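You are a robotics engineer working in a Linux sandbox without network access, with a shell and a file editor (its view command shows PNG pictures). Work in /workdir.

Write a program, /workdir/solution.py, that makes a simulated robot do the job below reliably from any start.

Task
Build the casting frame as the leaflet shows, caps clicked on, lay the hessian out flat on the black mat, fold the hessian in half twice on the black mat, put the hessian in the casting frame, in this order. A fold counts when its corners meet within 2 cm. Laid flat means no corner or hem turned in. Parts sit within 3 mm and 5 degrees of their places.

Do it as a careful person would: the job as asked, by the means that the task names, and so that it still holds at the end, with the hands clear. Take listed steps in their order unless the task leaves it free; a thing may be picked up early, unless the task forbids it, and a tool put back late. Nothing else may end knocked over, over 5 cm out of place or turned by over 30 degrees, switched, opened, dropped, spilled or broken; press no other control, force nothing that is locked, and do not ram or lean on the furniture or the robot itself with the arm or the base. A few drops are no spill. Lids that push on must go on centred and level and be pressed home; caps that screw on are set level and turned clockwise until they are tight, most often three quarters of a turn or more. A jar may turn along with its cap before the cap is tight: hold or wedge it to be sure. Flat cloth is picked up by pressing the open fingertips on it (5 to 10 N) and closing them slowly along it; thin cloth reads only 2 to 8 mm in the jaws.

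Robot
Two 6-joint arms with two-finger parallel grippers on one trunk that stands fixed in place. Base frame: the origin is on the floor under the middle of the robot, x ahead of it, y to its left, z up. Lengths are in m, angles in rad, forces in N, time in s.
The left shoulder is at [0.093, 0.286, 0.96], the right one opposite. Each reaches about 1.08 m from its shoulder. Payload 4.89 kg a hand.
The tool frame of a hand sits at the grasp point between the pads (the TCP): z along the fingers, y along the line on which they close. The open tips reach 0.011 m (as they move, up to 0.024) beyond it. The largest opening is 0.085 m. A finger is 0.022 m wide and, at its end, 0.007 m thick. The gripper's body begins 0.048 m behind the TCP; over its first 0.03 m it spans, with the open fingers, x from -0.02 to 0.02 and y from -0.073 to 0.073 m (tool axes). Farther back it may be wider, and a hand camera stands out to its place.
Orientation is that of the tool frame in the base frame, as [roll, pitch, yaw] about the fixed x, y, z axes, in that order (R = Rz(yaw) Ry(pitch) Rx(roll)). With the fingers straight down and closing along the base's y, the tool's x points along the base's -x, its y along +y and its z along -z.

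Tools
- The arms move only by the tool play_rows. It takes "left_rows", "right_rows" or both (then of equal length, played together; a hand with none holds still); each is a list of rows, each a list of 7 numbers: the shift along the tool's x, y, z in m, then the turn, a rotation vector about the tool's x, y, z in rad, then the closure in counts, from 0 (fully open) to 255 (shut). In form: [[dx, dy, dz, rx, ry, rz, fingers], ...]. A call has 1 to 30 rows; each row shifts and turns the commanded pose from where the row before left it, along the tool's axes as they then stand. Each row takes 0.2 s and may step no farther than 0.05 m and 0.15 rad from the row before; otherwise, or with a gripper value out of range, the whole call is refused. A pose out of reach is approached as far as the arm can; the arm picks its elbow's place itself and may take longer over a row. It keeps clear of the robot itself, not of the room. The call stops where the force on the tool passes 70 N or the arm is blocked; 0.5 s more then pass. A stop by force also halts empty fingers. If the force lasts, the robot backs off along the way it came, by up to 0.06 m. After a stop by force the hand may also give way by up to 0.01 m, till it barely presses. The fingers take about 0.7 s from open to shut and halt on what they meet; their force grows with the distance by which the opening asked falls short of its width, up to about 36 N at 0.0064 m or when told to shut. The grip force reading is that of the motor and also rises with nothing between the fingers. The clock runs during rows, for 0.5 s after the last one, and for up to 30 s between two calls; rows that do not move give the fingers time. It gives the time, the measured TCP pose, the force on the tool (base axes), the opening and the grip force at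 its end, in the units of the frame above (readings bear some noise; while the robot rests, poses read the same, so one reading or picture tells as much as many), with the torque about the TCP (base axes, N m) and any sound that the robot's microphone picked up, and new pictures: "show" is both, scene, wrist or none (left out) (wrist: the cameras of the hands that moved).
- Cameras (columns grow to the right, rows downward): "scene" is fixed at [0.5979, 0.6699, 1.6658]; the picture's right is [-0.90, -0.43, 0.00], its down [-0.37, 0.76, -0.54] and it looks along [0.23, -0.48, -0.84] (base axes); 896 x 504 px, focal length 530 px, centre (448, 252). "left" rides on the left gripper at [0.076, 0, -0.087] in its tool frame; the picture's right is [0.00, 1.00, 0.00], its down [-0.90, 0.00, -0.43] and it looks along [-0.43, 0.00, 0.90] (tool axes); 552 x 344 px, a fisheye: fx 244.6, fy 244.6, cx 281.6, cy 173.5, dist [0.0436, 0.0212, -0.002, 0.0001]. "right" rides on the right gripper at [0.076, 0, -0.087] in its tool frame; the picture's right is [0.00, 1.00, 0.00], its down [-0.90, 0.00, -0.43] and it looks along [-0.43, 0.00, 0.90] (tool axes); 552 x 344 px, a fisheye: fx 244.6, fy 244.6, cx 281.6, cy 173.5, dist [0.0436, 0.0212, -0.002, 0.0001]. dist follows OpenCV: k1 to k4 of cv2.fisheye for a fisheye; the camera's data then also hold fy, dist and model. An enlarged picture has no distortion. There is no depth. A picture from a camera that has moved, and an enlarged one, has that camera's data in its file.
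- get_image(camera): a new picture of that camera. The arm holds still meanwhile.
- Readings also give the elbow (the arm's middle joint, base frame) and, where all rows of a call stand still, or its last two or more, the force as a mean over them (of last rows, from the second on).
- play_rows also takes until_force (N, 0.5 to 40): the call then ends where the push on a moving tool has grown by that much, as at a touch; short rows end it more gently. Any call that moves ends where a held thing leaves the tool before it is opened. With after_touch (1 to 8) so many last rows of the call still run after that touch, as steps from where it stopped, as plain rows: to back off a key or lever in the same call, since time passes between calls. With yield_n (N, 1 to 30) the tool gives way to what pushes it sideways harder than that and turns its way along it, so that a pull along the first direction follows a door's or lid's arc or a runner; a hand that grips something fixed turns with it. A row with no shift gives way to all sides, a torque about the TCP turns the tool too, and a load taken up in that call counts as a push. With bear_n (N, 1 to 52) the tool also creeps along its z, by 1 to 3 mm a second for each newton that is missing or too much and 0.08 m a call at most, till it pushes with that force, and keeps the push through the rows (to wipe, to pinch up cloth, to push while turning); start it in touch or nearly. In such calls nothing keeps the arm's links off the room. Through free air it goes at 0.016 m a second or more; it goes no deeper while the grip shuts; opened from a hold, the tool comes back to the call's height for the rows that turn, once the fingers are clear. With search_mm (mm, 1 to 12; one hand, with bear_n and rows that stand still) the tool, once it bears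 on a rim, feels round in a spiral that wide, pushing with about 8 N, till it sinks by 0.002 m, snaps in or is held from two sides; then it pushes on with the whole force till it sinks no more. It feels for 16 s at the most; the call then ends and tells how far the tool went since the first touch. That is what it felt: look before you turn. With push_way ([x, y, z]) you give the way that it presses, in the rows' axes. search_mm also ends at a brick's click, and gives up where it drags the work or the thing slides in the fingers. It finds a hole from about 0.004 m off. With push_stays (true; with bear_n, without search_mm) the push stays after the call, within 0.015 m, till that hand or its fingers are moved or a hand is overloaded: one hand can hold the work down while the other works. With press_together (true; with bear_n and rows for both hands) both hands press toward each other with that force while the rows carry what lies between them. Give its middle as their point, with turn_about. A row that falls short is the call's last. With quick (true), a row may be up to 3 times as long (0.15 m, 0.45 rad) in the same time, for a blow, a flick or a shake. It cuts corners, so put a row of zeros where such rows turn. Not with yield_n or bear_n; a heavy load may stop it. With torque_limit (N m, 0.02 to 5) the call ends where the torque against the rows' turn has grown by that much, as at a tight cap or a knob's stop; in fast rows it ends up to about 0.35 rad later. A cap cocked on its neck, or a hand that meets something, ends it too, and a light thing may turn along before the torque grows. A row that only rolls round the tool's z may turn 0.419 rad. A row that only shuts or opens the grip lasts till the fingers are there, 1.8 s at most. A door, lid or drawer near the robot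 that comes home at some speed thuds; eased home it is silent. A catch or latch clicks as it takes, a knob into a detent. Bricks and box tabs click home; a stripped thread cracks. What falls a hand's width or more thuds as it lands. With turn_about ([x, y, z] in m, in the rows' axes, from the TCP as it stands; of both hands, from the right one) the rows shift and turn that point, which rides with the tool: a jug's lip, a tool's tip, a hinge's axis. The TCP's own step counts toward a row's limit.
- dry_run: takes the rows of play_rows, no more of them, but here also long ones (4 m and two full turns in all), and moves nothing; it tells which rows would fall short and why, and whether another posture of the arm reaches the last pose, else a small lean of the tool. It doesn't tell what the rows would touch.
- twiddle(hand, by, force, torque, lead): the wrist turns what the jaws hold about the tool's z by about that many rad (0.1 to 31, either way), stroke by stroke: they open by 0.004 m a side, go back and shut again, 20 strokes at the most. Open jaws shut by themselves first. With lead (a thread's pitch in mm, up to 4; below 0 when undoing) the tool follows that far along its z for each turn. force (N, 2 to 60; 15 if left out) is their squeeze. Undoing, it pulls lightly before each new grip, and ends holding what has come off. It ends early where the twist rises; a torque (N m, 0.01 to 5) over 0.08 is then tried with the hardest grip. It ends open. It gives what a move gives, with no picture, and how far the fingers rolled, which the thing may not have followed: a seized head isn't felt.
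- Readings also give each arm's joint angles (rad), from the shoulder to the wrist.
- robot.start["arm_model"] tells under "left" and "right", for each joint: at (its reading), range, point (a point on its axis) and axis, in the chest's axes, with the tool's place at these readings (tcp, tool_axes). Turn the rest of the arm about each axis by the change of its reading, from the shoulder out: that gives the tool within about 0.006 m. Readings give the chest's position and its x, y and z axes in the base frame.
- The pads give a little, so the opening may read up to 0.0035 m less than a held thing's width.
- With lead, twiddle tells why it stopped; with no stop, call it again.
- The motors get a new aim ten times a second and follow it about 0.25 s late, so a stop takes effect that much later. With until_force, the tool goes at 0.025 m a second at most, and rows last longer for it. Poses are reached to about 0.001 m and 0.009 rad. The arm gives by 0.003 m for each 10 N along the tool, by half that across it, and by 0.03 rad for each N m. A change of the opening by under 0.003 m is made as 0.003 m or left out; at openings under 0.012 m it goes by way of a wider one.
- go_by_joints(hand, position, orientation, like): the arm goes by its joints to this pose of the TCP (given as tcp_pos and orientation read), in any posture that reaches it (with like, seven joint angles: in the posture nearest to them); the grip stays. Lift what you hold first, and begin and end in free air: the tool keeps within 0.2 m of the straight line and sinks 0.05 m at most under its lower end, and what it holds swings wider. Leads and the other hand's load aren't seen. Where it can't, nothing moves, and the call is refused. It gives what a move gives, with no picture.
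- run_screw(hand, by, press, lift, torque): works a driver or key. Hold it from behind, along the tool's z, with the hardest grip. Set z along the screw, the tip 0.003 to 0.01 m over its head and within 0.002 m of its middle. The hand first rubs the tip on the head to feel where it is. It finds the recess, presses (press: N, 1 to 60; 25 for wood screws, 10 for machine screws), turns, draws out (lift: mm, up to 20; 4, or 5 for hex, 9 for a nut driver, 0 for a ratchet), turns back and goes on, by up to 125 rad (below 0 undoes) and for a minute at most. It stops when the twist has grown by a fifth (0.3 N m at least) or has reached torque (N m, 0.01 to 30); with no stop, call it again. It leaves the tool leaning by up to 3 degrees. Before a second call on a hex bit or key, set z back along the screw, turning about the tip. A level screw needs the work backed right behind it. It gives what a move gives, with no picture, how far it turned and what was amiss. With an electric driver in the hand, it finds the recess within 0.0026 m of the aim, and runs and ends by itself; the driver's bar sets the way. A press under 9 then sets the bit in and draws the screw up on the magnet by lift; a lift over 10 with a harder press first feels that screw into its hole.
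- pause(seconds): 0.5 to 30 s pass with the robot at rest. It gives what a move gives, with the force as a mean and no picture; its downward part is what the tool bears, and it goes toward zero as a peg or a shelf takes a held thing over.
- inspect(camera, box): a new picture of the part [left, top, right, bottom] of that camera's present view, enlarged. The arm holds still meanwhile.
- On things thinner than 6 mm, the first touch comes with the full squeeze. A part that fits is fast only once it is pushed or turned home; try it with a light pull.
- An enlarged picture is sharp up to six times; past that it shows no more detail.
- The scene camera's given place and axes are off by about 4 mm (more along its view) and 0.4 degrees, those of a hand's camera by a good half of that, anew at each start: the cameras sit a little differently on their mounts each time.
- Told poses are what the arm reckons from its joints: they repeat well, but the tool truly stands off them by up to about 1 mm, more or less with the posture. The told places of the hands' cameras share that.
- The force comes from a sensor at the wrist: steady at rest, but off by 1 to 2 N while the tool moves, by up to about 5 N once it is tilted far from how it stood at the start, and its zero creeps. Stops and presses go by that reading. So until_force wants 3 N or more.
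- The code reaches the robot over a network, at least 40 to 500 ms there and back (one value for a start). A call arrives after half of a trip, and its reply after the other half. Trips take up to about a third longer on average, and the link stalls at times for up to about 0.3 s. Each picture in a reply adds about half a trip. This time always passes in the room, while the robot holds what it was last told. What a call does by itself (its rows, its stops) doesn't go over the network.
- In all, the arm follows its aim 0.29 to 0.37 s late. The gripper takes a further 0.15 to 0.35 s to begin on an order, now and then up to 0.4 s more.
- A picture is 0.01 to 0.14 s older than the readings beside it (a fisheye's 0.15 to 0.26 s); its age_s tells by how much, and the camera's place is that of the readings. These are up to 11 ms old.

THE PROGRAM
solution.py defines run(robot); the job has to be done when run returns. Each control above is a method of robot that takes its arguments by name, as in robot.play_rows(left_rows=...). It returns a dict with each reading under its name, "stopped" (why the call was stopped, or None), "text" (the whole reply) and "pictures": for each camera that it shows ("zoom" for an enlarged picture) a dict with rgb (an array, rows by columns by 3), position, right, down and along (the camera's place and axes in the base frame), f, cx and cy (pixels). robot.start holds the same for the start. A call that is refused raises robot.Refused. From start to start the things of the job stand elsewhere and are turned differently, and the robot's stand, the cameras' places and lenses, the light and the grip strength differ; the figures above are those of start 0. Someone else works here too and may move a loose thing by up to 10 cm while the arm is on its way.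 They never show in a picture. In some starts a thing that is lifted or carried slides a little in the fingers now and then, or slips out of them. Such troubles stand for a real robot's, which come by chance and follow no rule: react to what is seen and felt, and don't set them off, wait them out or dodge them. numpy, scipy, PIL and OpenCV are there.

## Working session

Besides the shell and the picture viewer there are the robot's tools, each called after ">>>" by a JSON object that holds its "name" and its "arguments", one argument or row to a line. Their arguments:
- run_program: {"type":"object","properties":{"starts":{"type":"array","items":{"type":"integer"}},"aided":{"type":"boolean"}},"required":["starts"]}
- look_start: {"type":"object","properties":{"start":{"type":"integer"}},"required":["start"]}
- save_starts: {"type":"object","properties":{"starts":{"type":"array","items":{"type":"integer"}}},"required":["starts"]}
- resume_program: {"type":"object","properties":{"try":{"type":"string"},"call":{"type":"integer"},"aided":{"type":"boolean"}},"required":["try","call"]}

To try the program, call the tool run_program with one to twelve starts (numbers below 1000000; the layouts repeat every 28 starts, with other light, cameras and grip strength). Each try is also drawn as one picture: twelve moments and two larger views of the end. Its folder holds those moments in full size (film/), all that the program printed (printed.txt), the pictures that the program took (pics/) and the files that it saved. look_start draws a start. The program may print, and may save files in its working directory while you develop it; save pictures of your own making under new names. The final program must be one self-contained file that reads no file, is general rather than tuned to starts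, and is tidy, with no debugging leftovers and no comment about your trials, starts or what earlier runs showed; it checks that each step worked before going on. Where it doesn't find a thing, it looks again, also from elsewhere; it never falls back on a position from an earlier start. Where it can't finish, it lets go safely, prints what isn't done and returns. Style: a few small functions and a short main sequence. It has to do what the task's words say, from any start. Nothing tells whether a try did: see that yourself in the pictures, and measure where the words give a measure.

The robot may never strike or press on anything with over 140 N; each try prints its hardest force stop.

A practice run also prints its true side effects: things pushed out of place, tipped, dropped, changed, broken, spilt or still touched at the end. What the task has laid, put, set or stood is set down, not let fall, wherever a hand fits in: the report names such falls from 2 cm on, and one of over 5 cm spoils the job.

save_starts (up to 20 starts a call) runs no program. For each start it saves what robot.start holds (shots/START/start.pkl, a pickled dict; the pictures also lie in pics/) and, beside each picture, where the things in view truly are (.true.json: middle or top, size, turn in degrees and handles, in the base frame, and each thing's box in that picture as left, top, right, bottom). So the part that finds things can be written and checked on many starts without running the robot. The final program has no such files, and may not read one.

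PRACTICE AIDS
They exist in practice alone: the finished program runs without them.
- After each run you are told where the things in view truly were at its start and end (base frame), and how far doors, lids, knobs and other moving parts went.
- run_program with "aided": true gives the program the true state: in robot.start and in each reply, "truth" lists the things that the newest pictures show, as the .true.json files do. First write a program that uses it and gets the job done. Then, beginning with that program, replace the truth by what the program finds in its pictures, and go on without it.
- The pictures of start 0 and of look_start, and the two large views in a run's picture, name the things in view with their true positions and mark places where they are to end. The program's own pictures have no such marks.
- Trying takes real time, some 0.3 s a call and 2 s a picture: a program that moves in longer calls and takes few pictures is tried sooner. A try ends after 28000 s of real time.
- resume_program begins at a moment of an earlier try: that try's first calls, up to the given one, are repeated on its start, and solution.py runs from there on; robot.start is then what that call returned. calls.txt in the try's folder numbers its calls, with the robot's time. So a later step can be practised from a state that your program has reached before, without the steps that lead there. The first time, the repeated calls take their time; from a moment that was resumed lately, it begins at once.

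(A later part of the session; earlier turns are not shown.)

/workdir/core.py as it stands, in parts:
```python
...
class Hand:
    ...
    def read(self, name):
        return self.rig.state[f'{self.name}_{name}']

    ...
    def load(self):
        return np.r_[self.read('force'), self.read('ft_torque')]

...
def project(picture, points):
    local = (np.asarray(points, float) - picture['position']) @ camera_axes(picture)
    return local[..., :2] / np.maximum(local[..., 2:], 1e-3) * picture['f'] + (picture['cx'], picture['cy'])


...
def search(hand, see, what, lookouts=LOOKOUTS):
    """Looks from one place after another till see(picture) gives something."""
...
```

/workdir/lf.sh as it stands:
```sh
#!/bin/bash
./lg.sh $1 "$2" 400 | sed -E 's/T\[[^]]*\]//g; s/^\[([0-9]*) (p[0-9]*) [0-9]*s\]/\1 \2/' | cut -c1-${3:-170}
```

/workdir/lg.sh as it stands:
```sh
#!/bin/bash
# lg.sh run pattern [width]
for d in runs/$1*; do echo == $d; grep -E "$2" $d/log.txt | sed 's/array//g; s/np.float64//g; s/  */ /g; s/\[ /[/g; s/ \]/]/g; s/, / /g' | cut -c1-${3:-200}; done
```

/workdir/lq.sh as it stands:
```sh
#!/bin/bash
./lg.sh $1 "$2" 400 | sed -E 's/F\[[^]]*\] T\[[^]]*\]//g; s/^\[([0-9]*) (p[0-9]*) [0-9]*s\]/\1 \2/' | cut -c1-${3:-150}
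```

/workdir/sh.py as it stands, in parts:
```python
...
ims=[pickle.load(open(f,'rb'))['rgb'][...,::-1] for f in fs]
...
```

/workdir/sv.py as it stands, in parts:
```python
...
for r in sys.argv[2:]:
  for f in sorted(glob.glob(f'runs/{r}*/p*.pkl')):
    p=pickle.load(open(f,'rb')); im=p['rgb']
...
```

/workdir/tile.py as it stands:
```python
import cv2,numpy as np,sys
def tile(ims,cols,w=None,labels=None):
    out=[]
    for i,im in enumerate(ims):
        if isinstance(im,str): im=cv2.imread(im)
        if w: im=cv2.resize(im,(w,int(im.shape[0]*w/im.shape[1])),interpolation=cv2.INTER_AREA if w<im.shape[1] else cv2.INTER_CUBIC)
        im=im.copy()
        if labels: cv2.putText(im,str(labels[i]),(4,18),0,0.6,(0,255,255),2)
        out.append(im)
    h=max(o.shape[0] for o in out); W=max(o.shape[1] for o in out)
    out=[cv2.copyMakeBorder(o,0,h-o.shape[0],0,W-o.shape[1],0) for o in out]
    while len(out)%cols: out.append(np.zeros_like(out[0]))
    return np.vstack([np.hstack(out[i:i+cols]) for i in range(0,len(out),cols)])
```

```bash
cd /workdir && ./lq.sh 083 'GAPS|SLIPPED|LOST|NOT OBL|excess|CAP FAILED|thud' 140 | sed -E 's/ c \[\[.*\]\]//' ; grep -A8 SLIPPED runs/083_start70/log.txt | cut -c1-250 | head -20
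```

```text
== runs/083_start68
389 p34 GAPS flat 1.0000 0.7480
406 p35 GAPS fold1 01:2 23:6 0.5200 0.7520
418 p36 excess 0.0038
418 p36 GAPS fold2 01:3 02:12 03:9 12:13 13:9 23:5 0.2600 0.7720
432 p38 GAPS pinched 01:2 02:11 03:9 12:12 13:9 23:5 0.2400 0.7700
434 p39 GAPS dragged 01:3 02:13 03:8 12:15 13:10 23:5 0.2500 0.7710
439 p40 GAPS released 01:3 02:11 03:7 12:13 13:9 23:5 0.2600 0.7710
443 p41 GAPS gripped 01:3 02:15 03:11 12:18 13:13 23:4 0.2700 0.7720
446 p42 GAPS hang 01:2 02:27 03:23 12:28 13:24 23:5 0.0800 0.9780
448 p43 GAPS down 01:2 02:33 03:7 12:34 13:8 23:27 0.2400 0.7960
452 p44 GAPS frame 01:2 02:12 03:9 12:14 13:11 23:3 0.2600 0.7930
== runs/083_start69
194 p46 GAPS handover 0.3500 0.7980
504 p70 GAPS flat 1.0000 0.7490
521 p71 GAPS fold1 01:3 23:11 0.5100 0.7520
533 p72 excess 0.0056
533 p72 GAPS fold2 01:3 02:15 03:11 12:16 13:12 23:7 0.2500 0.7620
547 p74 GAPS pinched 01:6 02:16 03:12 12:20 13:18 23:8 0.2400 0.7670
549 p75 GAPS dragged 01:4 02:19 03:13 12:20 13:16 23:7 0.2500 0.7650
554 p76 GAPS released 01:4 02:19 03:13 12:20 13:16 23:7 0.2700 0.7590
558 p77 GAPS gripped 01:5 02:17 03:11 12:18 13:14 23:7 0.2700 0.7590
561 p78 GAPS hang 01:5 02:32 03:24 12:33 13:27 23:8 0.0700 0.9770
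563 p79 GAPS down 01:4 02:33 03:24 12:33 13:24 23:12 0.2400 0.7960
567 p80 GAPS frame 01:4 02:16 03:9 12:18 13:12 23:8 0.2700 0.7800
== runs/083_start70
369 p38 GAPS flat 1.0000 0.7480
386 p39 GAPS fold1 01:3 23:6 0.5300 0.7500
399 p40 excess 0.0068
399 p40 GAPS fold2 01:3 02:15 03:14 12:14 13:12 23:3 0.2500 0.7690
413 p42 GAPS pinched 01:2 02:16 03:15 12:15 13:15 23:4 0.2400 0.7780
415 p43 GAPS dragged 01:3 02:13 03:13 12:15 13:12 23:15 0.2400 0.7810
420 p44 GAPS released 01:3 02:13 03:14 12:15 13:13 23:16 0.2700 0.7610
424 p45 GAPS gripped 01:3 02:13 03:13 12:16 13:11 23:16 0.2700 0.7620
427 p46 GAPS hang 01:2 02:19 03:20 12:22 13:21 23:17 0.0900 0.9660
429 p47 GAPS down 01:7 02:17 03:11 12:24 13:14 23:19 0.2300 0.7980
433 p48 SLIPPED Traceback (most recent call last): File "/workdir/core.py" line 1242 in fold_into_frame return put_in_frame(rig mat packet f
== runs/083_start71
381 p37 GAPS flat 1.0000 0.7510
399 p38 GAPS fold1 01:2 23:8 0.5200 0.7510
412 p39 excess 0.0083
412 p39 GAPS fold2 01:3 02:15 03:12 12:14 13:11 23:5 0.2500 0.7710
426 p41 GAPS pinched 01:3 02:17 03:11 12:18 13:13 23:6 0.2400 0.7710
428 p42 GAPS dragged 01:3 02:19 03:15 12:18 13:16 23:6 0.2400 0.7730
433 p43 GAPS released 01:4 02:20 03:16 12:20 13:17 23:6 0.2600 0.7620
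437 p44 GAPS gripped 01:5 02:13 03:7 12:13 13:9 23:7 0.2600 0.7630
440 p45 GAPS hang 01:3 02:20 03:9 12:22 13:11 23:11 0.0600 0.9820
442 p46 GAPS down 01:4 02:19 03:11 12:21 13:13 23:9 0.2300 0.8060
446 p47 GAPS frame 01:2 02:18 03:10 12:18 13:11 23:8 0.2600 0.7820
== runs/083_start72
391 p35 GAPS flat 1.0000 0.7480
409 p36 GAPS fold1 01:2 23:5 0.5300 0.7520
422 p37 excess -0.0001
422 p37 GAPS fold2 01:2 02:13 03:9 12:14 13:11 23:4 0.2400 0.7730
436 p39 GAPS pinched 01:3 02:13 03:8 12:15 13:10 23:5 0.2300 0.7780
438 p40 GAPS dragged 01:1 02:20 03:15 12:20 13:16 23:6 0.2400 0.7750
443 p41 GAPS released 01:3 02:17 03:13 12:20 13:15 23:6 0.2600 0.7630
447 p42 GAPS gripped 01:3 02:16 03:7 12:18 13:8 23:11 0.2600 0.7630
450 p43 GAPS hang 01:7 02:29 03:10 12:35 13:16 23:19 0.0700 0.9750
452 p44 GAPS down 01:2 02:35 03:18 12:36 13:19 23:17 0.2300 0.8020
456 p45 GAPS frame 01:3 02:14 03:9 12:17 13:11 23:5 0.2600 0.7830
== runs/083_start73
88 p13 LOST [{'name': 'long fence' 'centre': [0.771 0.211 0.776] 'size': [0.248 0.018 0.036] 'yaw': 0.0 'tilt': 0 'foot_top_z': [0.758 0.794
114 p21 GAPS handover 0.3500 0.7980
367 p78 GAPS handover 0.3500 0.7980
478 p86 LOST [{'name': 'short fence' 'centre': [0.662 0.305 0.776] 'size': [0.218 0.018 0.036] 'yaw': -90.0 'tilt': 0 'foot_top_z': [0.758 0
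692 p106 GAPS flat 1.0000 0.7480
709 p107 GAPS fold1 01:4 23:7 0.5200 0.7520
722 p108 excess 0.0019
722 p108 GAPS fold2 01:4 02:20 03:15 12:21 13:15 23:5 0.2600 0.7600
736 p110 GAPS pinched 01:5 02:27 03:24 12:25 13:22 23:4 0.2500 0.7730
738 p111 GAPS dragged 01:5 02:44 03:41 12:43 13:40 23:5 0.2700 0.7770
743 p112 GAPS released 01:3 02:40 03:39 12:40 13:39 23:4 0.2900 0.7700
743 p112 NOT OBLONG
747 p113 GAPS gripped 01:3 02:40 03:39 12:40 13:39 23:3 0.2900 0.7690
750 p114 GAPS hang 01:3 02:43 03:39 12:43 13:39 23:8 0.0700 0.9790
752 p115 GAPS down 01:5 02:41 03:38 12:40 13:36 23:12 0.2500 0.8030
756 p116 GAPS frame 01:4 02:37 03:36 12:34 13:33 23:5 0.2800 0.7800
[433 p48 928s] SLIPPED Traceback (most recent call last):  File "/workdir/core.py", line 1242, in fold_into_frame    return put_in_frame(rig, mat, packet, frame)  File "/workdir/core.py", line 1226, in put_in_frame    raise Slippedcore.Slipped
[452 p57 946s] survey [0.5498 0.1239] [([[0.734, 0.363, 0.763], [0.738, 0.364, 0.762], [0.732, 0.362, 0.774], [0.741, 0.373, 0.769]], 0.25, 0.797)]
[452 p57 946s] oblong [[0.511  0.1802] [0.511  0.0417] [0.5816 0.1035] [0.5908 0.179 ]] [0.0869 0.1073] 1.0152 0.0313 0.1687
[452 p57 946s] pairs []
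```

View /workdir/runs/083_start70/film.png

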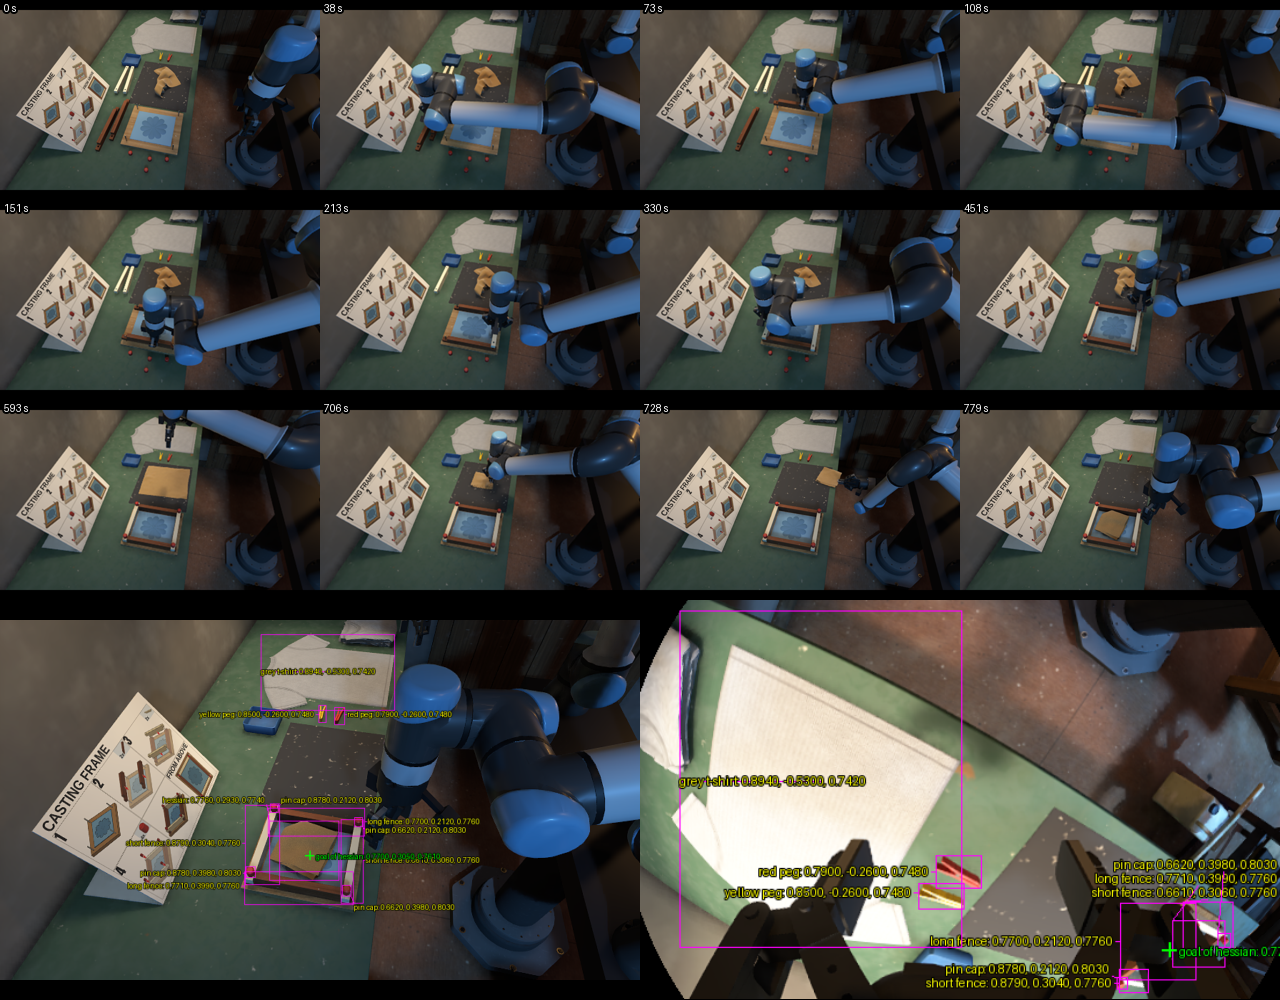

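```bash
cd /workdir && cat sh.py; cat > sm.py <<'E'
import sys,pickle,cv2,numpy as np,glob
# sm.py cols width run:pic ...
cols,w=int(sys.argv[1]),int(sys.argv[2]); ims=[]
for a in sys.argv[3:]:
    r,n=a.split(':'); d=glob.glob(f'runs/{r}*')[0] if '_' not in r else glob.glob('runs/'+r.replace('_','_start'))[0]
    p=pickle.load(open(f'{d}/p{int(n):03d}.pkl','rb')); im=p['rgb'][...,::-1]; im=cv2.resize(im,(w,w)) if im.shape[0]==im.shape[1] else cv2.resize(im,(w,int(w*im.shape[0]/im.shape[1])))
    im=np.pad(im,((0,w-im.shape[0]),(0,0),(0,0))).copy(); cv2.putText(im,a,(4,14),0,0.5,(0,255,255),1); ims.append(im)
while len(ims)%cols: ims.append(ims[0]*0)
cv2.imwrite('v/a.jpg',np.vstack([np.hstack(ims[i:i+cols]) for i in range(0,len(ims),cols)]),[1,88])
E
python3 sm.py 3 400 083_68:44 083_69:80 083_70:48 083_71:47 083_72:45 083_73:116
```

```text
import sys,pickle,glob,os
from tile import *
d=sorted(glob.glob('runs/*'))
run=[x for x in d if os.path.basename(x).startswith(sys.argv[1])][-1]
cols=int(sys.argv[2]); w=int(sys.argv[3]); names=sys.argv[4:]
fs=[]
for n in names: fs+=sorted(glob.glob(f'{run}/{n}.pkl'),key=os.path.getmtime)
ims=[pickle.load(open(f,'rb'))['rgb'][...,::-1] for f in fs]
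cv2.imwrite('v/a.jpg',tile(ims,cols,w,[os.path.basename(f)[:-4] for f in fs]))
```

View /workdir/v/a.jpg

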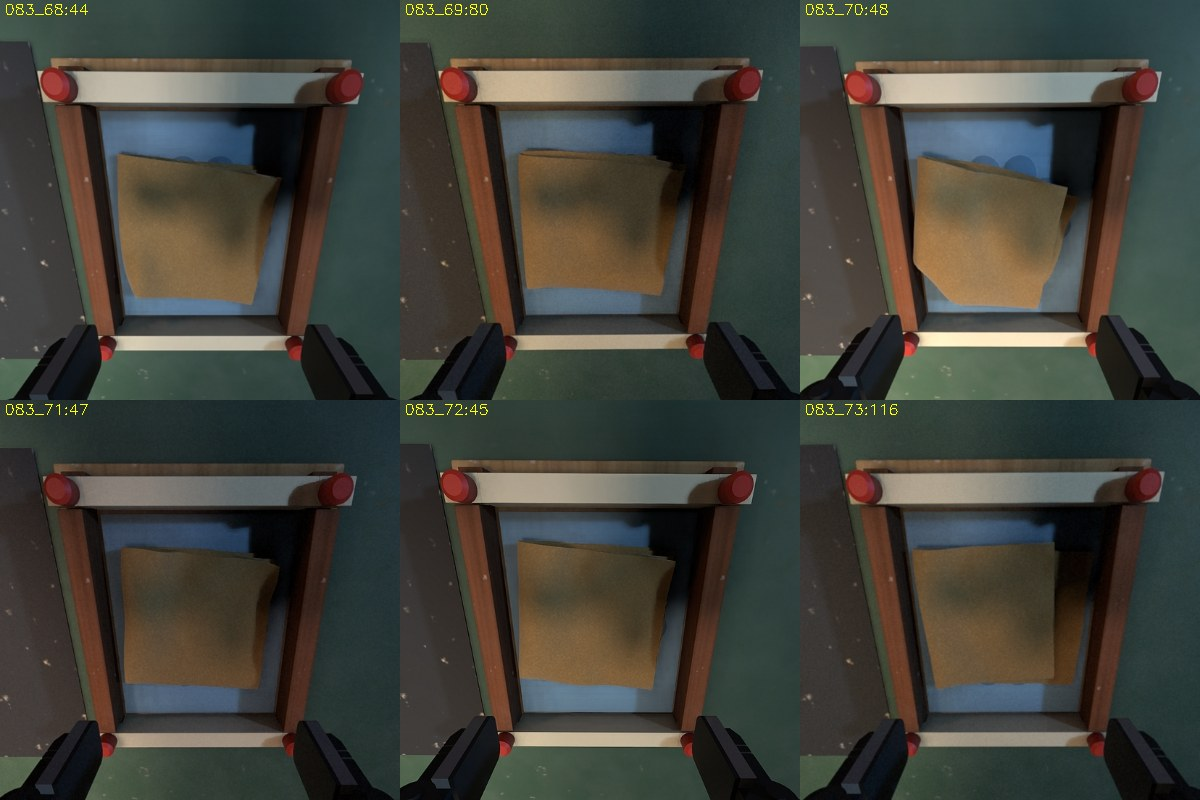

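```bash
cd /workdir && ./lq.sh 083 'GAPS (fold1|fold2|pinched|released|frame)' 240 | sed -E 's/GAPS ([a-z0-9]*) .* c /\1 /; s/^[0-9]* //' ; ./lf.sh 083_start73 'pinch|pressed|oblong' | tail -9
```

```text
== runs/083_start68
p35 fold1 [[844 22 744] [845 20 743] [573 28 728] [569 27 733]] 0.5200 0.7520
p36 fold2 [[839 22 744] [842 20 743] [842 23 756] [845 23 751]] 0.2600 0.7720
p38 pinched [[842 22 744] [843 20 743] [846 23 755] [849 23 750]] 0.2400 0.7700
p40 released [[583 -19 741] [586 -19 740] [579 -20 752] [579 -18 747]] 0.2600 0.7710
p44 frame [[719 371 763] [717 370 762] [723 371 775] [723 372 772]] 0.2600 0.7930
== runs/083_start69
p71 fold1 [[847 23 745] [845 22 743] [573 20 728] [570 26 737]] 0.5100 0.7520
p72 fold2 [[840 26 745] [839 24 743] [846 17 756] [848 23 752]] 0.2500 0.7620
p74 pinched [[846 26 745] [840 24 743] [855 17 755] [857 23 750]] 0.2400 0.7670
p76 released [[575 -25 733] [577 -29 732] [575 -24 752] [571 -22 746]] 0.2700 0.7590
p80 frame [[708 372 764] [709 368 762] [719 374 776] [713 376 771]] 0.2700 0.7800
== runs/083_start70
p39 fold1 [[844 25 744] [846 23 743] [574 30 729] [569 28 732]] 0.5300 0.7500
p40 fold2 [[836 24 744] [839 22 743] [845 23 756] [847 24 753]] 0.2500 0.7690
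p42 pinched [[843 23 744] [844 21 743] [854 19 755] [856 21 752]] 0.2400 0.7780
p44 released [[593 -22 742] [596 -21 741] [588 -25 754] [599 -13 751]] 0.2700 0.7610
== runs/083_start71
p38 fold1 [[847 20 745] [847 19 743] [577 27 728] [572 29 734]] 0.5200 0.7510
p39 fold2 [[842 23 744] [844 20 743] [848 16 756] [850 20 753]] 0.2500 0.7710
p41 pinched [[845 22 745] [844 20 743] [855 15 757] [853 20 753]] 0.2400 0.7710
p43 released [[572 -37 731] [575 -34 732] [568 -34 751] [565 -37 746]] 0.2600 0.7620
p47 frame [[704 367 763] [705 369 762] [713 372 778] [707 369 773]] 0.2600 0.7820
== runs/083_start72
p36 fold1 [[845 24 744] [845 22 743] [574 30 729] [570 30 733]] 0.5300 0.7520
p37 fold2 [[841 23 744] [842 21 743] [838 24 757] [839 26 753]] 0.2400 0.7730
p39 pinched [[847 22 745] [844 21 743] [847 21 758] [847 24 753]] 0.2300 0.7780
p41 released [[576 -25 735] [577 -27 732] [571 -29 751] [569 -30 745]] 0.2600 0.7630
p45 frame [[703 371 764] [702 368 762] [710 369 777] [707 368 772]] 0.2600 0.7830
== runs/083_start73
p107 fold1 [[847 23 744] [846 19 743] [575 29 730] [571 27 736]] 0.5200 0.7520
p108 fold2 [[845 24 745] [844 20 743] [829 23 758] [833 23 754]] 0.2600 0.7600
p110 pinched [[852 22 745] [847 20 743] [828 28 758] [830 29 754]] 0.2500 0.7730
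p112 released [[578 -3 739] [581 -5 738] [560 -39 744] [561 -39 740]] 0.2900 0.7700
p116 frame [[704 382 764] [706 378 762] [699 346 773] [696 347 769]] 0.2800 0.7800
692 p106 oblong [[0.621 0.0969] [0.6311 -0.1636] [0.9103 -0.1543] [0.8996 0.1045]] [0.279 0.2599] 0.9993 0.0054 0.0059
699 p106 pinch L[0.6548 -0.0334 0.7681][1.6 -0.1 -0.2] F[-0.1 -0.2 0.4]  w=0.0024 R[0.8768 -0.0259 0.7672][1.5 0.3 0.] F[0.9 0.8 1.1]  w=0.0024
709 p107 oblong [[0.5681 0.0323] [0.5672 -0.0988] [0.8409 -0.1056] [0.847 0.0253]] [0.2764 0.1311] 0.9913 0.0065 0.0027
722 p108 oblong [[0.7039 0.0303] [0.7013 -0.1034] [0.8411 -0.1049] [0.8458 0.0282]] [0.1409 0.1335] 0.9978 0.0038 0.0027
725 p108 pressed L[0.7221 -0.0255 0.7592][-1.1 -0.1 0.1] F[2.3 0.6 11.4]  w=0.0856
735 p109 pinch L[0.7282 -0.0372 0.7717][-91.6 3.8 -0.3] F[-1.7 -0.3 0.2]  w=0.0028
736 p110 GAPS pinched 01:5 02:27 03:24 12:25 13:22 23:4 c [[852 22 745] [847 20 743] [828 28 758] [830 29 754]] 0.2500 0.7730
743 p112 oblong [[0.5565 -0.0016] [0.5578 -0.1608] [0.6858 -0.153] [0.709 -0.0158]] [0.1407 0.1492] 0.9692 0.0190 0.0089
756 p116 oblong [[0.6946 0.3818] [0.7011 0.2245] [0.8283 0.2344] [0.8273 0.3766]] [0.1302 0.1499] 0.9912 0.0086 0.0105
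```

```bash
cd /workdir && cat > t_len.py <<'E'
import glob,re,numpy as np
for d in sorted(glob.glob('runs/06[5-9]*')+glob.glob('runs/07[0-5]*')+glob.glob('runs/08[3-9]*')):
    try: L=open(d+'/log.txt').read().split('\n')
    except: continue
    for i,l in enumerate(L):
        if 'GAPS fold2' in l:
            c=np.array(eval(re.search(r' c (\[\[.*\]\])',l).group(1))); top=l.split()[-1]
            ob=[x for x in L[:i] if 'oblong' in x][-1]; ob2=[x for x in L[i:i+2] if 'oblong' in x]
            if not ob2: continue
            f=lambda x:[float(v) for v in re.findall(r'-?\d+\.\d*',x.split('oblong')[1])]
            a,b=f(ob),f(ob2[0]); o=np.argsort(c[:,2]); d2=c[o[2:]].mean(0)-c[o[:2]].mean(0)
            print(d[5:],re.search(r'p\d+',l).group(0),'true',d2[:2],'excess %.0f'%(1000*(b[6]-(a[4]+a[6])/2)),'len %.1f'%(1000*b[8]),'fold-far %.1f'%(1000*((a[4]+a[6])/2-(b[0]+b[2])/2)),'strip %.1f'%(1000*a[8]),'top',top,'w %.1f'%(1000*(b[9]-a[9])))
E
python3 t_len.py; ./lf.sh 083 'pinch L[^R]*$|pressed L' | sed -E 's/^[0-9]* //' | grep -A1 -E 'pressed|==' | grep -v '^--' | cut -c1-110
```

```text
== runs/083_start68
p31 pinch L[0.723 -0.0397 0.7675][-101.1 -0.1 -0.2] F[-0.8 0.9 1.4]  w=0.0023
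p36 pressed L[0.7256 -0.0233 0.7561][5. 0.1 0.4] F[-3.1 1.6 11.7]  w=0.0864
p37 pinch L[0.7308 -0.0354 0.7704][-87.1 4.2 0.3] F[-0.4 0.6 -0.2]  w=0.0023
== runs/083_start69
p67 pinch L[0.725 -0.039 0.7673][-101.4 -0. 0.2] F[-1.7 0.3 1.0]  w=0.0025
p72 pressed L[0.7285 -0.0267 0.7565][0.2 -0. 0.] F[-2.1 1.5 8.5]  w=0.0868
p73 pinch L[0.7353 -0.0369 0.7706][-90.3 3.9 0.1] F[-1.1 0.6 0.2]  w=0.0048
== runs/083_start70
p35 pinch L[0.7229 -0.0399 0.7679][-101.8 -0.3 -0.1] F[0.4 0.2 1.1]  w=0.0025
p40 pressed L[0.7321 -0.0232 0.7609][-2.2 0.3 0.3] F[0.2 2.8 10.3]  w=0.0857
p41 pinch L[0.7369 -0.0349 0.773][-92.2 3.9 -0.2] F[-0.9 0.6 2.3]  w=0.0031
== runs/083_start71
p32 pinch L[0.7255 -0.0402 0.7682][-102.8 -0.3 0.1] F[-0.8 -0.8 0.9]  w=0.0023
p39 pressed L[0.7382 -0.0257 0.7576][-5.2 -0.2 0.1] F[-1.7 1.5 10.7]  w=0.0866
p40 pinch L[0.7403 -0.0392 0.773][-94. 3.9 -0.] F[-0.9 -0.1 2.1]  w=0.0039
== runs/083_start72
p32 pinch L[0.7226 -0.0382 0.7687][-101.9 0.2 -0.] F[-1.0 0.8 1.4]  w=0.0024
p37 pressed L[0.7309 -0.0264 0.7579][-5.6 0. 0.] F[-3.5 1.3 11.8]  w=0.086
p38 pinch L[0.7333 -0.0392 0.7714][-95.8 4.1 -0.5] F[-0.6 -0.9 1.7]  w=0.0041
== runs/083_start73
p103 pinch L[0.7227 -0.0392 0.768][-101.3 0.1 0.1] F[-0.6 -0.6 0.1]  w=0.0028
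p108 pressed L[0.7221 -0.0255 0.7592][-1.1 -0.1 0.1] F[2.3 0.6 11.4]  w=0.0856
p109 pinch L[0.7282 -0.0372 0.7717][-91.6 3.8 -0.3] F[-1.7 -0.3 0.2]  w=0.0028Traceback (most recent call last):
  File "/workdir/t_len.py", line 8, in <module>
    ob=[x for x in L[:i] if 'oblong' in x][-1]; ob2=[x for x in L[i:i+2] if 'oblong' in x]
       ~~~~~~~~~~~~~~~~~~~~~~~~~~~~~~~~~~~^^^^
IndexError: list index out of range
```

```bash
cd /workdir && python3 sm.py 3 400 083_68:36 083_69:72 083_73:108 083_68:37 083_69:73 083_73:109
```

```text
(no output)
```

View /workdir/v/a.jpg

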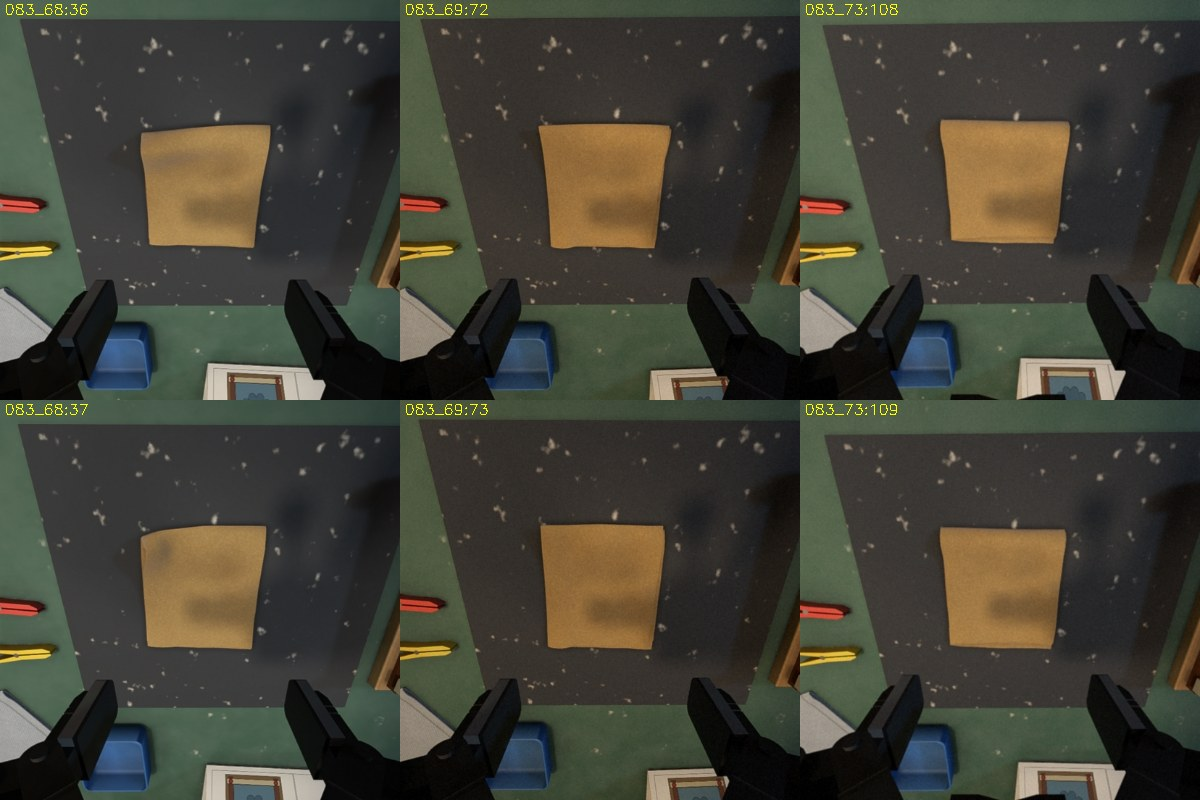

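```bash
cd /workdir && cat > t_len.py <<'E'
import glob,re,numpy as np,sys
for d in sorted(sum((glob.glob('runs/'+a+'*') for a in sys.argv[1:]),[])):
    try: L=open(d+'/log.txt').read().split('\n')
    except: continue
    for i,l in enumerate(L):
        if 'GAPS fold2' in l:
            c=np.array(eval(re.search(r' c (\[\[.*\]\])',l).group(1))); top=l.split()[-1]
            f1=[j for j,x in enumerate(L[:i]) if 'GAPS fold1' in x]
            ob2=[x for x in L[i:i+2] if 'oblong' in x]
            if not ob2 or not f1: continue
            ob=L[f1[-1]-1]
            if 'oblong' not in ob: continue
            f=lambda x:[float(v) for v in re.findall(r'-?\d+\.\d*',x.split('oblong')[1])]
            a,b=f(ob),f(ob2[0]); o=np.argsort(c[:,2]); d2=c[o[2:]].mean(0)-c[o[:2]].mean(0)
            print(d[5:],re.search(r'p\d+',l).group(0),'true',d2[:2],'excess %.0f'%(1000*(b[6]-(a[4]+a[6])/2)),'len %.1f'%(1000*b[8]),'fold-far %.1f'%(1000*((a[4]+a[6])/2-(b[0]+b[2])/2)),'strip %.1f'%(1000*a[8]),'top',top,'w %.1f'%(1000*(b[9]-a[9])))
E
python3 t_len.py 06 07 083 | tail -30
```

```text
068_start48 p13 true [ 3. -2.] excess 4 len 138.4 fold-far 136.0 strip 277.8 top 0.7730 w 1.5
068_start49 p13 true [-10.   4.] excess 1 len 141.0 fold-far 140.7 strip 278.6 top 0.7590 w 5.5
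068_start50 p13 true [ 1. -1.] excess 1 len 142.5 fold-far 142.4 strip 279.2 top 0.7600 w 1.4
068_start51 p13 true [-2.  1.] excess -0 len 133.4 fold-far 134.1 strip 278.6 top 0.7730 w 0.9
068_start52 p13 true [ 6. -2.] excess 7 len 142.8 fold-far 139.5 strip 277.2 top 0.7620 w 0.6
068_start53 p13 true [-3.5  1. ] excess 1 len 142.8 fold-far 143.2 strip 276.9 top 0.7590 w 3.0
069_start48 p13 true [-2.5  4.5] excess 5 len 143.3 fold-far 140.2 strip 278.1 top 0.7590 w 3.0
069_start49 p13 true [-3.  5.] excess -1 len 135.7 fold-far 136.8 strip 279.7 top 0.7750 w 3.8
069_start50 p16 true [0.5 0. ] excess 0 len 133.4 fold-far 133.0 strip 278.9 top 0.7730 w 2.1
069_start51 p13 true [ 3.  -2.5] excess 7 len 143.6 fold-far 139.9 strip 280.3 top 0.7630 w 2.4
069_start52 p13 true [-1.  3.] excess 1 len 143.0 fold-far 143.1 strip 276.3 top 0.7590 w 2.4
069_start53 p13 true [1.5 4.5] excess 1 len 143.9 fold-far 142.8 strip 277.6 top 0.7600 w 2.9
083_start68 p36 true [3. 2.] excess 4 len 137.2 fold-far 135.3 strip 277.3 top 0.7720 w 2.1
083_start69 p72 true [ 7.5 -5. ] excess 6 len 142.8 fold-far 138.7 strip 280.5 top 0.7620 w 1.7
083_start70 p40 true [8.5 0.5] excess 7 len 138.2 fold-far 132.7 strip 278.0 top 0.7690 w 1.3
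083_start71 p39 true [ 6.  -3.5] excess 8 len 136.2 fold-far 128.8 strip 277.2 top 0.7710 w 3.0
083_start72 p37 true [-3.  3.] excess -0 len 131.6 fold-far 131.8 strip 276.4 top 0.7730 w 1.9
083_start73 p108 true [-13.5   1. ] excess 2 len 140.9 fold-far 141.3 strip 276.4 top 0.7600 w 2.4
```

```bash
cd /workdir && cat > sc.py <<'E'
import sys,pickle,cv2,numpy as np,glob
from core import project
# sc.py cols width r run:pic ...   crops scene pictures round the hessian
cols,w,r=map(int,sys.argv[1:4]); ims=[]
for a in sys.argv[4:]:
    n,k=a.split(':'); d=glob.glob('runs/'+n.replace('_','_start'))[0]
    p=pickle.load(open(f'{d}/p{int(k):03d}.pkl','rb')); im=p['rgb'][...,::-1]
    if p['cam']=='scene' and im.shape[1]==896:
        t=[t for t in p['truth'] if t['name']=='hessian']; u,v=project(p,t[0]['centre'] if t else (0.77,0.3,0.8))
        im=cv2.getRectSubPix(np.ascontiguousarray(im),(2*r,2*r),(float(u),float(v)))
    im=cv2.resize(im,(w,w),interpolation=cv2.INTER_CUBIC); cv2.putText(im,a,(4,14),0,0.5,(0,255,255),1); ims.append(im)
while len(ims)%cols: ims.append(ims[0]*0)
cv2.imwrite('v/a.jpg',np.vstack([np.hstack(ims[i:i+cols]) for i in range(0,len(ims),cols)]),[1,88])
E
python3 sc.py 4 320 70 083_70:{44,45,46,47} 083_72:{41,42,43,44} 083_69:{76,77,78,79}; ./lq.sh 083 'GAPS (gripped|hang|down)' 240 | sed -E 's/GAPS ([a-z0-9]*) .* c /\1 /; s/^[0-9]* //' | grep -v gripped;  ./lq.sh 083 'faces L[^R]*$'
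```

```text
== runs/083_start68
p42 hang [[835 371 957] [834 372 955] [862 370 962] [858 371 958]] 0.0800 0.9780
p43 down [[720 370 767] [718 368 767] [737 365 796] [723 372 773]] 0.2400 0.7960
== runs/083_start69
p78 hang [[834 369 967] [833 364 966] [866 371 963] [858 374 964]] 0.0700 0.9770
p79 down [[715 369 778] [715 365 779] [745 371 793] [733 373 794]] 0.2400 0.7960
== runs/083_start70
p46 hang [[848 362 944] [846 364 944] [866 357 951] [866 368 937]] 0.0900 0.9660
p47 down [[735 361 769] [737 362 762] [737 356 786] [741 370 773]] 0.2300 0.7980
== runs/083_start71
p45 hang [[844 367 973] [842 369 972] [864 369 973] [853 369 976]] 0.0600 0.9820
p46 down [[717 365 787] [716 368 784] [734 370 795] [725 369 794]] 0.2300 0.8060
== runs/083_start72
p43 hang [[835 371 962] [829 367 963] [864 367 964] [845 369 966]] 0.0700 0.9750
p44 down [[711 366 774] [710 364 774] [740 366 794] [724 367 787]] 0.2300 0.8020
== runs/083_start73
p114 hang [[822 377 959] [822 375 956] [850 349 977] [842 347 976]] 0.0700 0.9790
p115 down [[710 379 776] [711 375 773] [726 348 799] [716 345 793]] 0.2500 0.8030
== runs/083_start68
442 p40 faces L[0.5586 -0.0819 0.7437][-89.9 84.9 0.]  w=0.0044
== runs/083_start69
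557 p76 faces L[0.5616 -0.0859 0.7443][-89.6 85. 0.4]  w=0.0045
== runs/083_start70
423 p44 faces L[0.5603 -0.0758 0.7448][-90. 84.7 0.2]  w=0.0039
== runs/083_start71
436 p43 faces L[0.5621 -0.0935 0.7472][-90. 85. 0.]  w=0.0043
== runs/083_start72
446 p41 faces L[0.5586 -0.0859 0.7454][-90. 85.1 0.]  w=0.0043
== runs/083_start73
746 p112 faces L[0.558 -0.0755 0.7447][-90. 85.4 0.]  w=0.004
```

View /workdir/v/a.jpg

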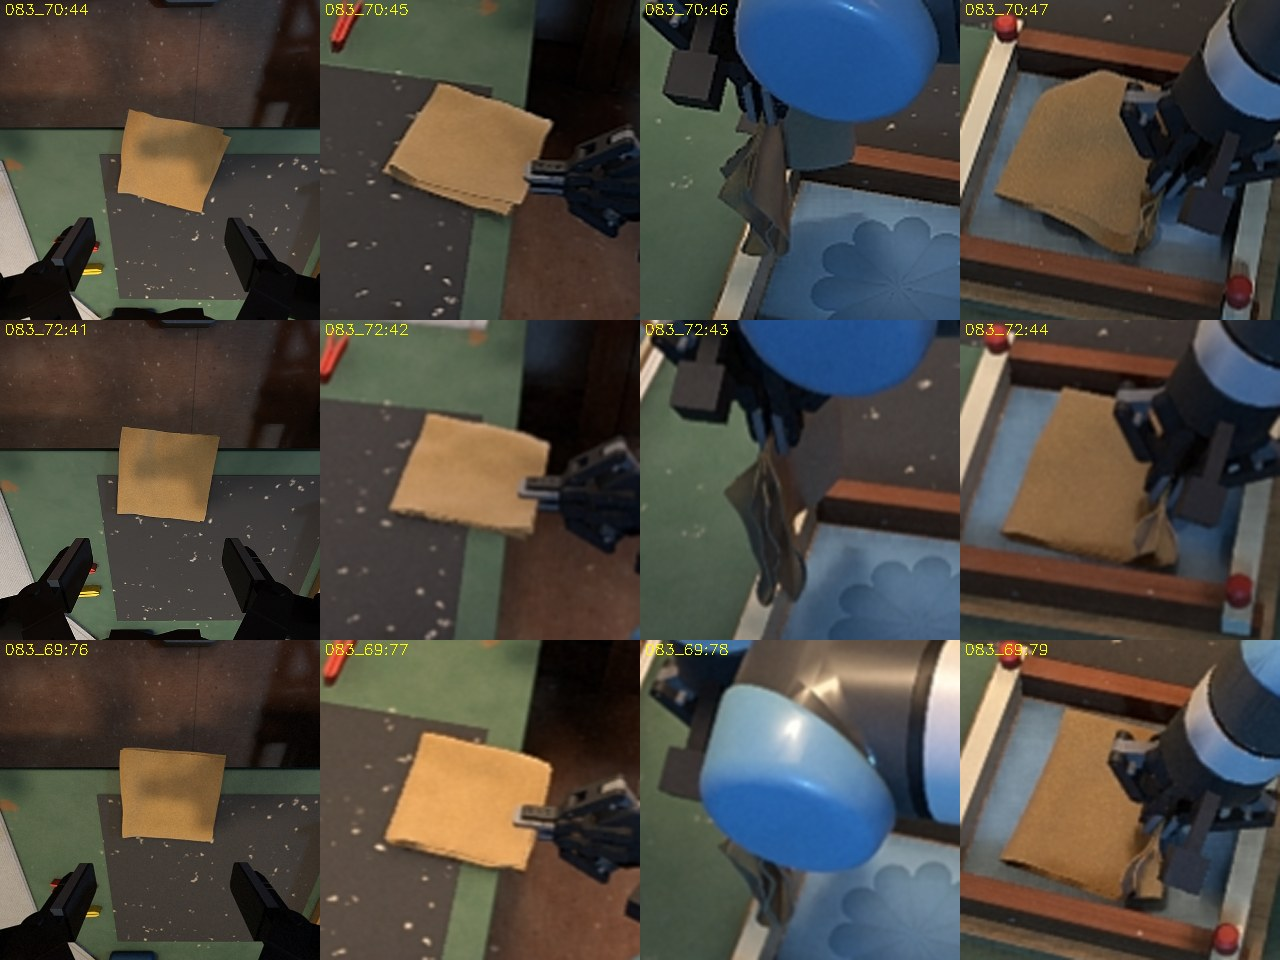

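```bash
cd /workdir && grep -n -A14 'def resume' x.py; sed -n '716,745p' runs/083_start73/calls.txt | cut -c1-110
```

```text
111:def resume(robot,run):
112-    g=rig_for(robot); st=os.path.basename(os.getcwd())
113-    f=[f for f in glob.glob(f'/workdir/runs/{run}_*/state.pk')]
114-    f=f[0] if len(f)==1 else [a for a in f if a.split('/')[-2].split('_')[1]==st.split('_')[-1]][0]
115-    F,mat,g.left.mount_error=pickle.load(open(f,'rb')); pickle.dump((F,mat,g.left.mount_error),open('state.pk','wb'))
116-    if len(F)==3:
117-        P=[pickle.load(open(os.path.dirname(f)+'/p00%d.pkl'%i,'rb')) for i in range(2,7)]
118-        F=(*F,rim_shades(P,np.r_[F[0],F[2]+INLAY_TOP,F[1]]))
119-    return g,g.left,g.right,Frame(*F),Mat(*mat)
120-def gaps(g,tag=''):
121-    c=C(); print(tag,'gaps',' '.join(f'{i}{j}:{int(1000*np.linalg.norm(c[i]-c[j]))}' for i,j in itertools.combinations(range(4),2)),'rel',np.round((c-c[1])*1000).astype(int).tolist())
122-def side_view(R,x=0.735,y=-0.19):
123-    R.go((pose((0.70,-0.25),0.9,90,(0,40)),OPEN),pose((x,y),0.775,90,(0,50)),still=2)
124-def sv(R): return R.rig.robot.inspect(camera="right",box=[170,150,330,230])
125-def G(g,t): g.robot.get_image(camera='scene'); gp(t)
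716 1384.5 s play_rows
717 1386.0 s play_rows
718 1386.8 s play_rows
719 1387.7 s play_rows
720 1391.2 s play_rows
721 1394.9 s play_rows
722 1395.0 s inspect
723 1396.8 s play_rows
724 1398.5 s play_rows
725 1400.6 s play_rows
726 1401.7 s play_rows
727 1402.8 s play_rows
728 1404.4 s play_rows
729 1404.5 s inspect
730 1407.9 s play_rows
731 1409.6 s play_rows
732 1411.3 s play_rows
733 1412.8 s play_rows
734 1416.3 s play_rows
735 1417.4 s play_rows
736 1417.4 s get_image
737 1422.0 s play_rows
738 1422.0 s get_image
739 1423.4 s play_rows
740 1424.9 s play_rows
741 1426.0 s play_rows
742 1428.1 s play_rows
743 1428.1 s inspect
744 1433.4 s play_rows
745 1435.0 s play_rows
```

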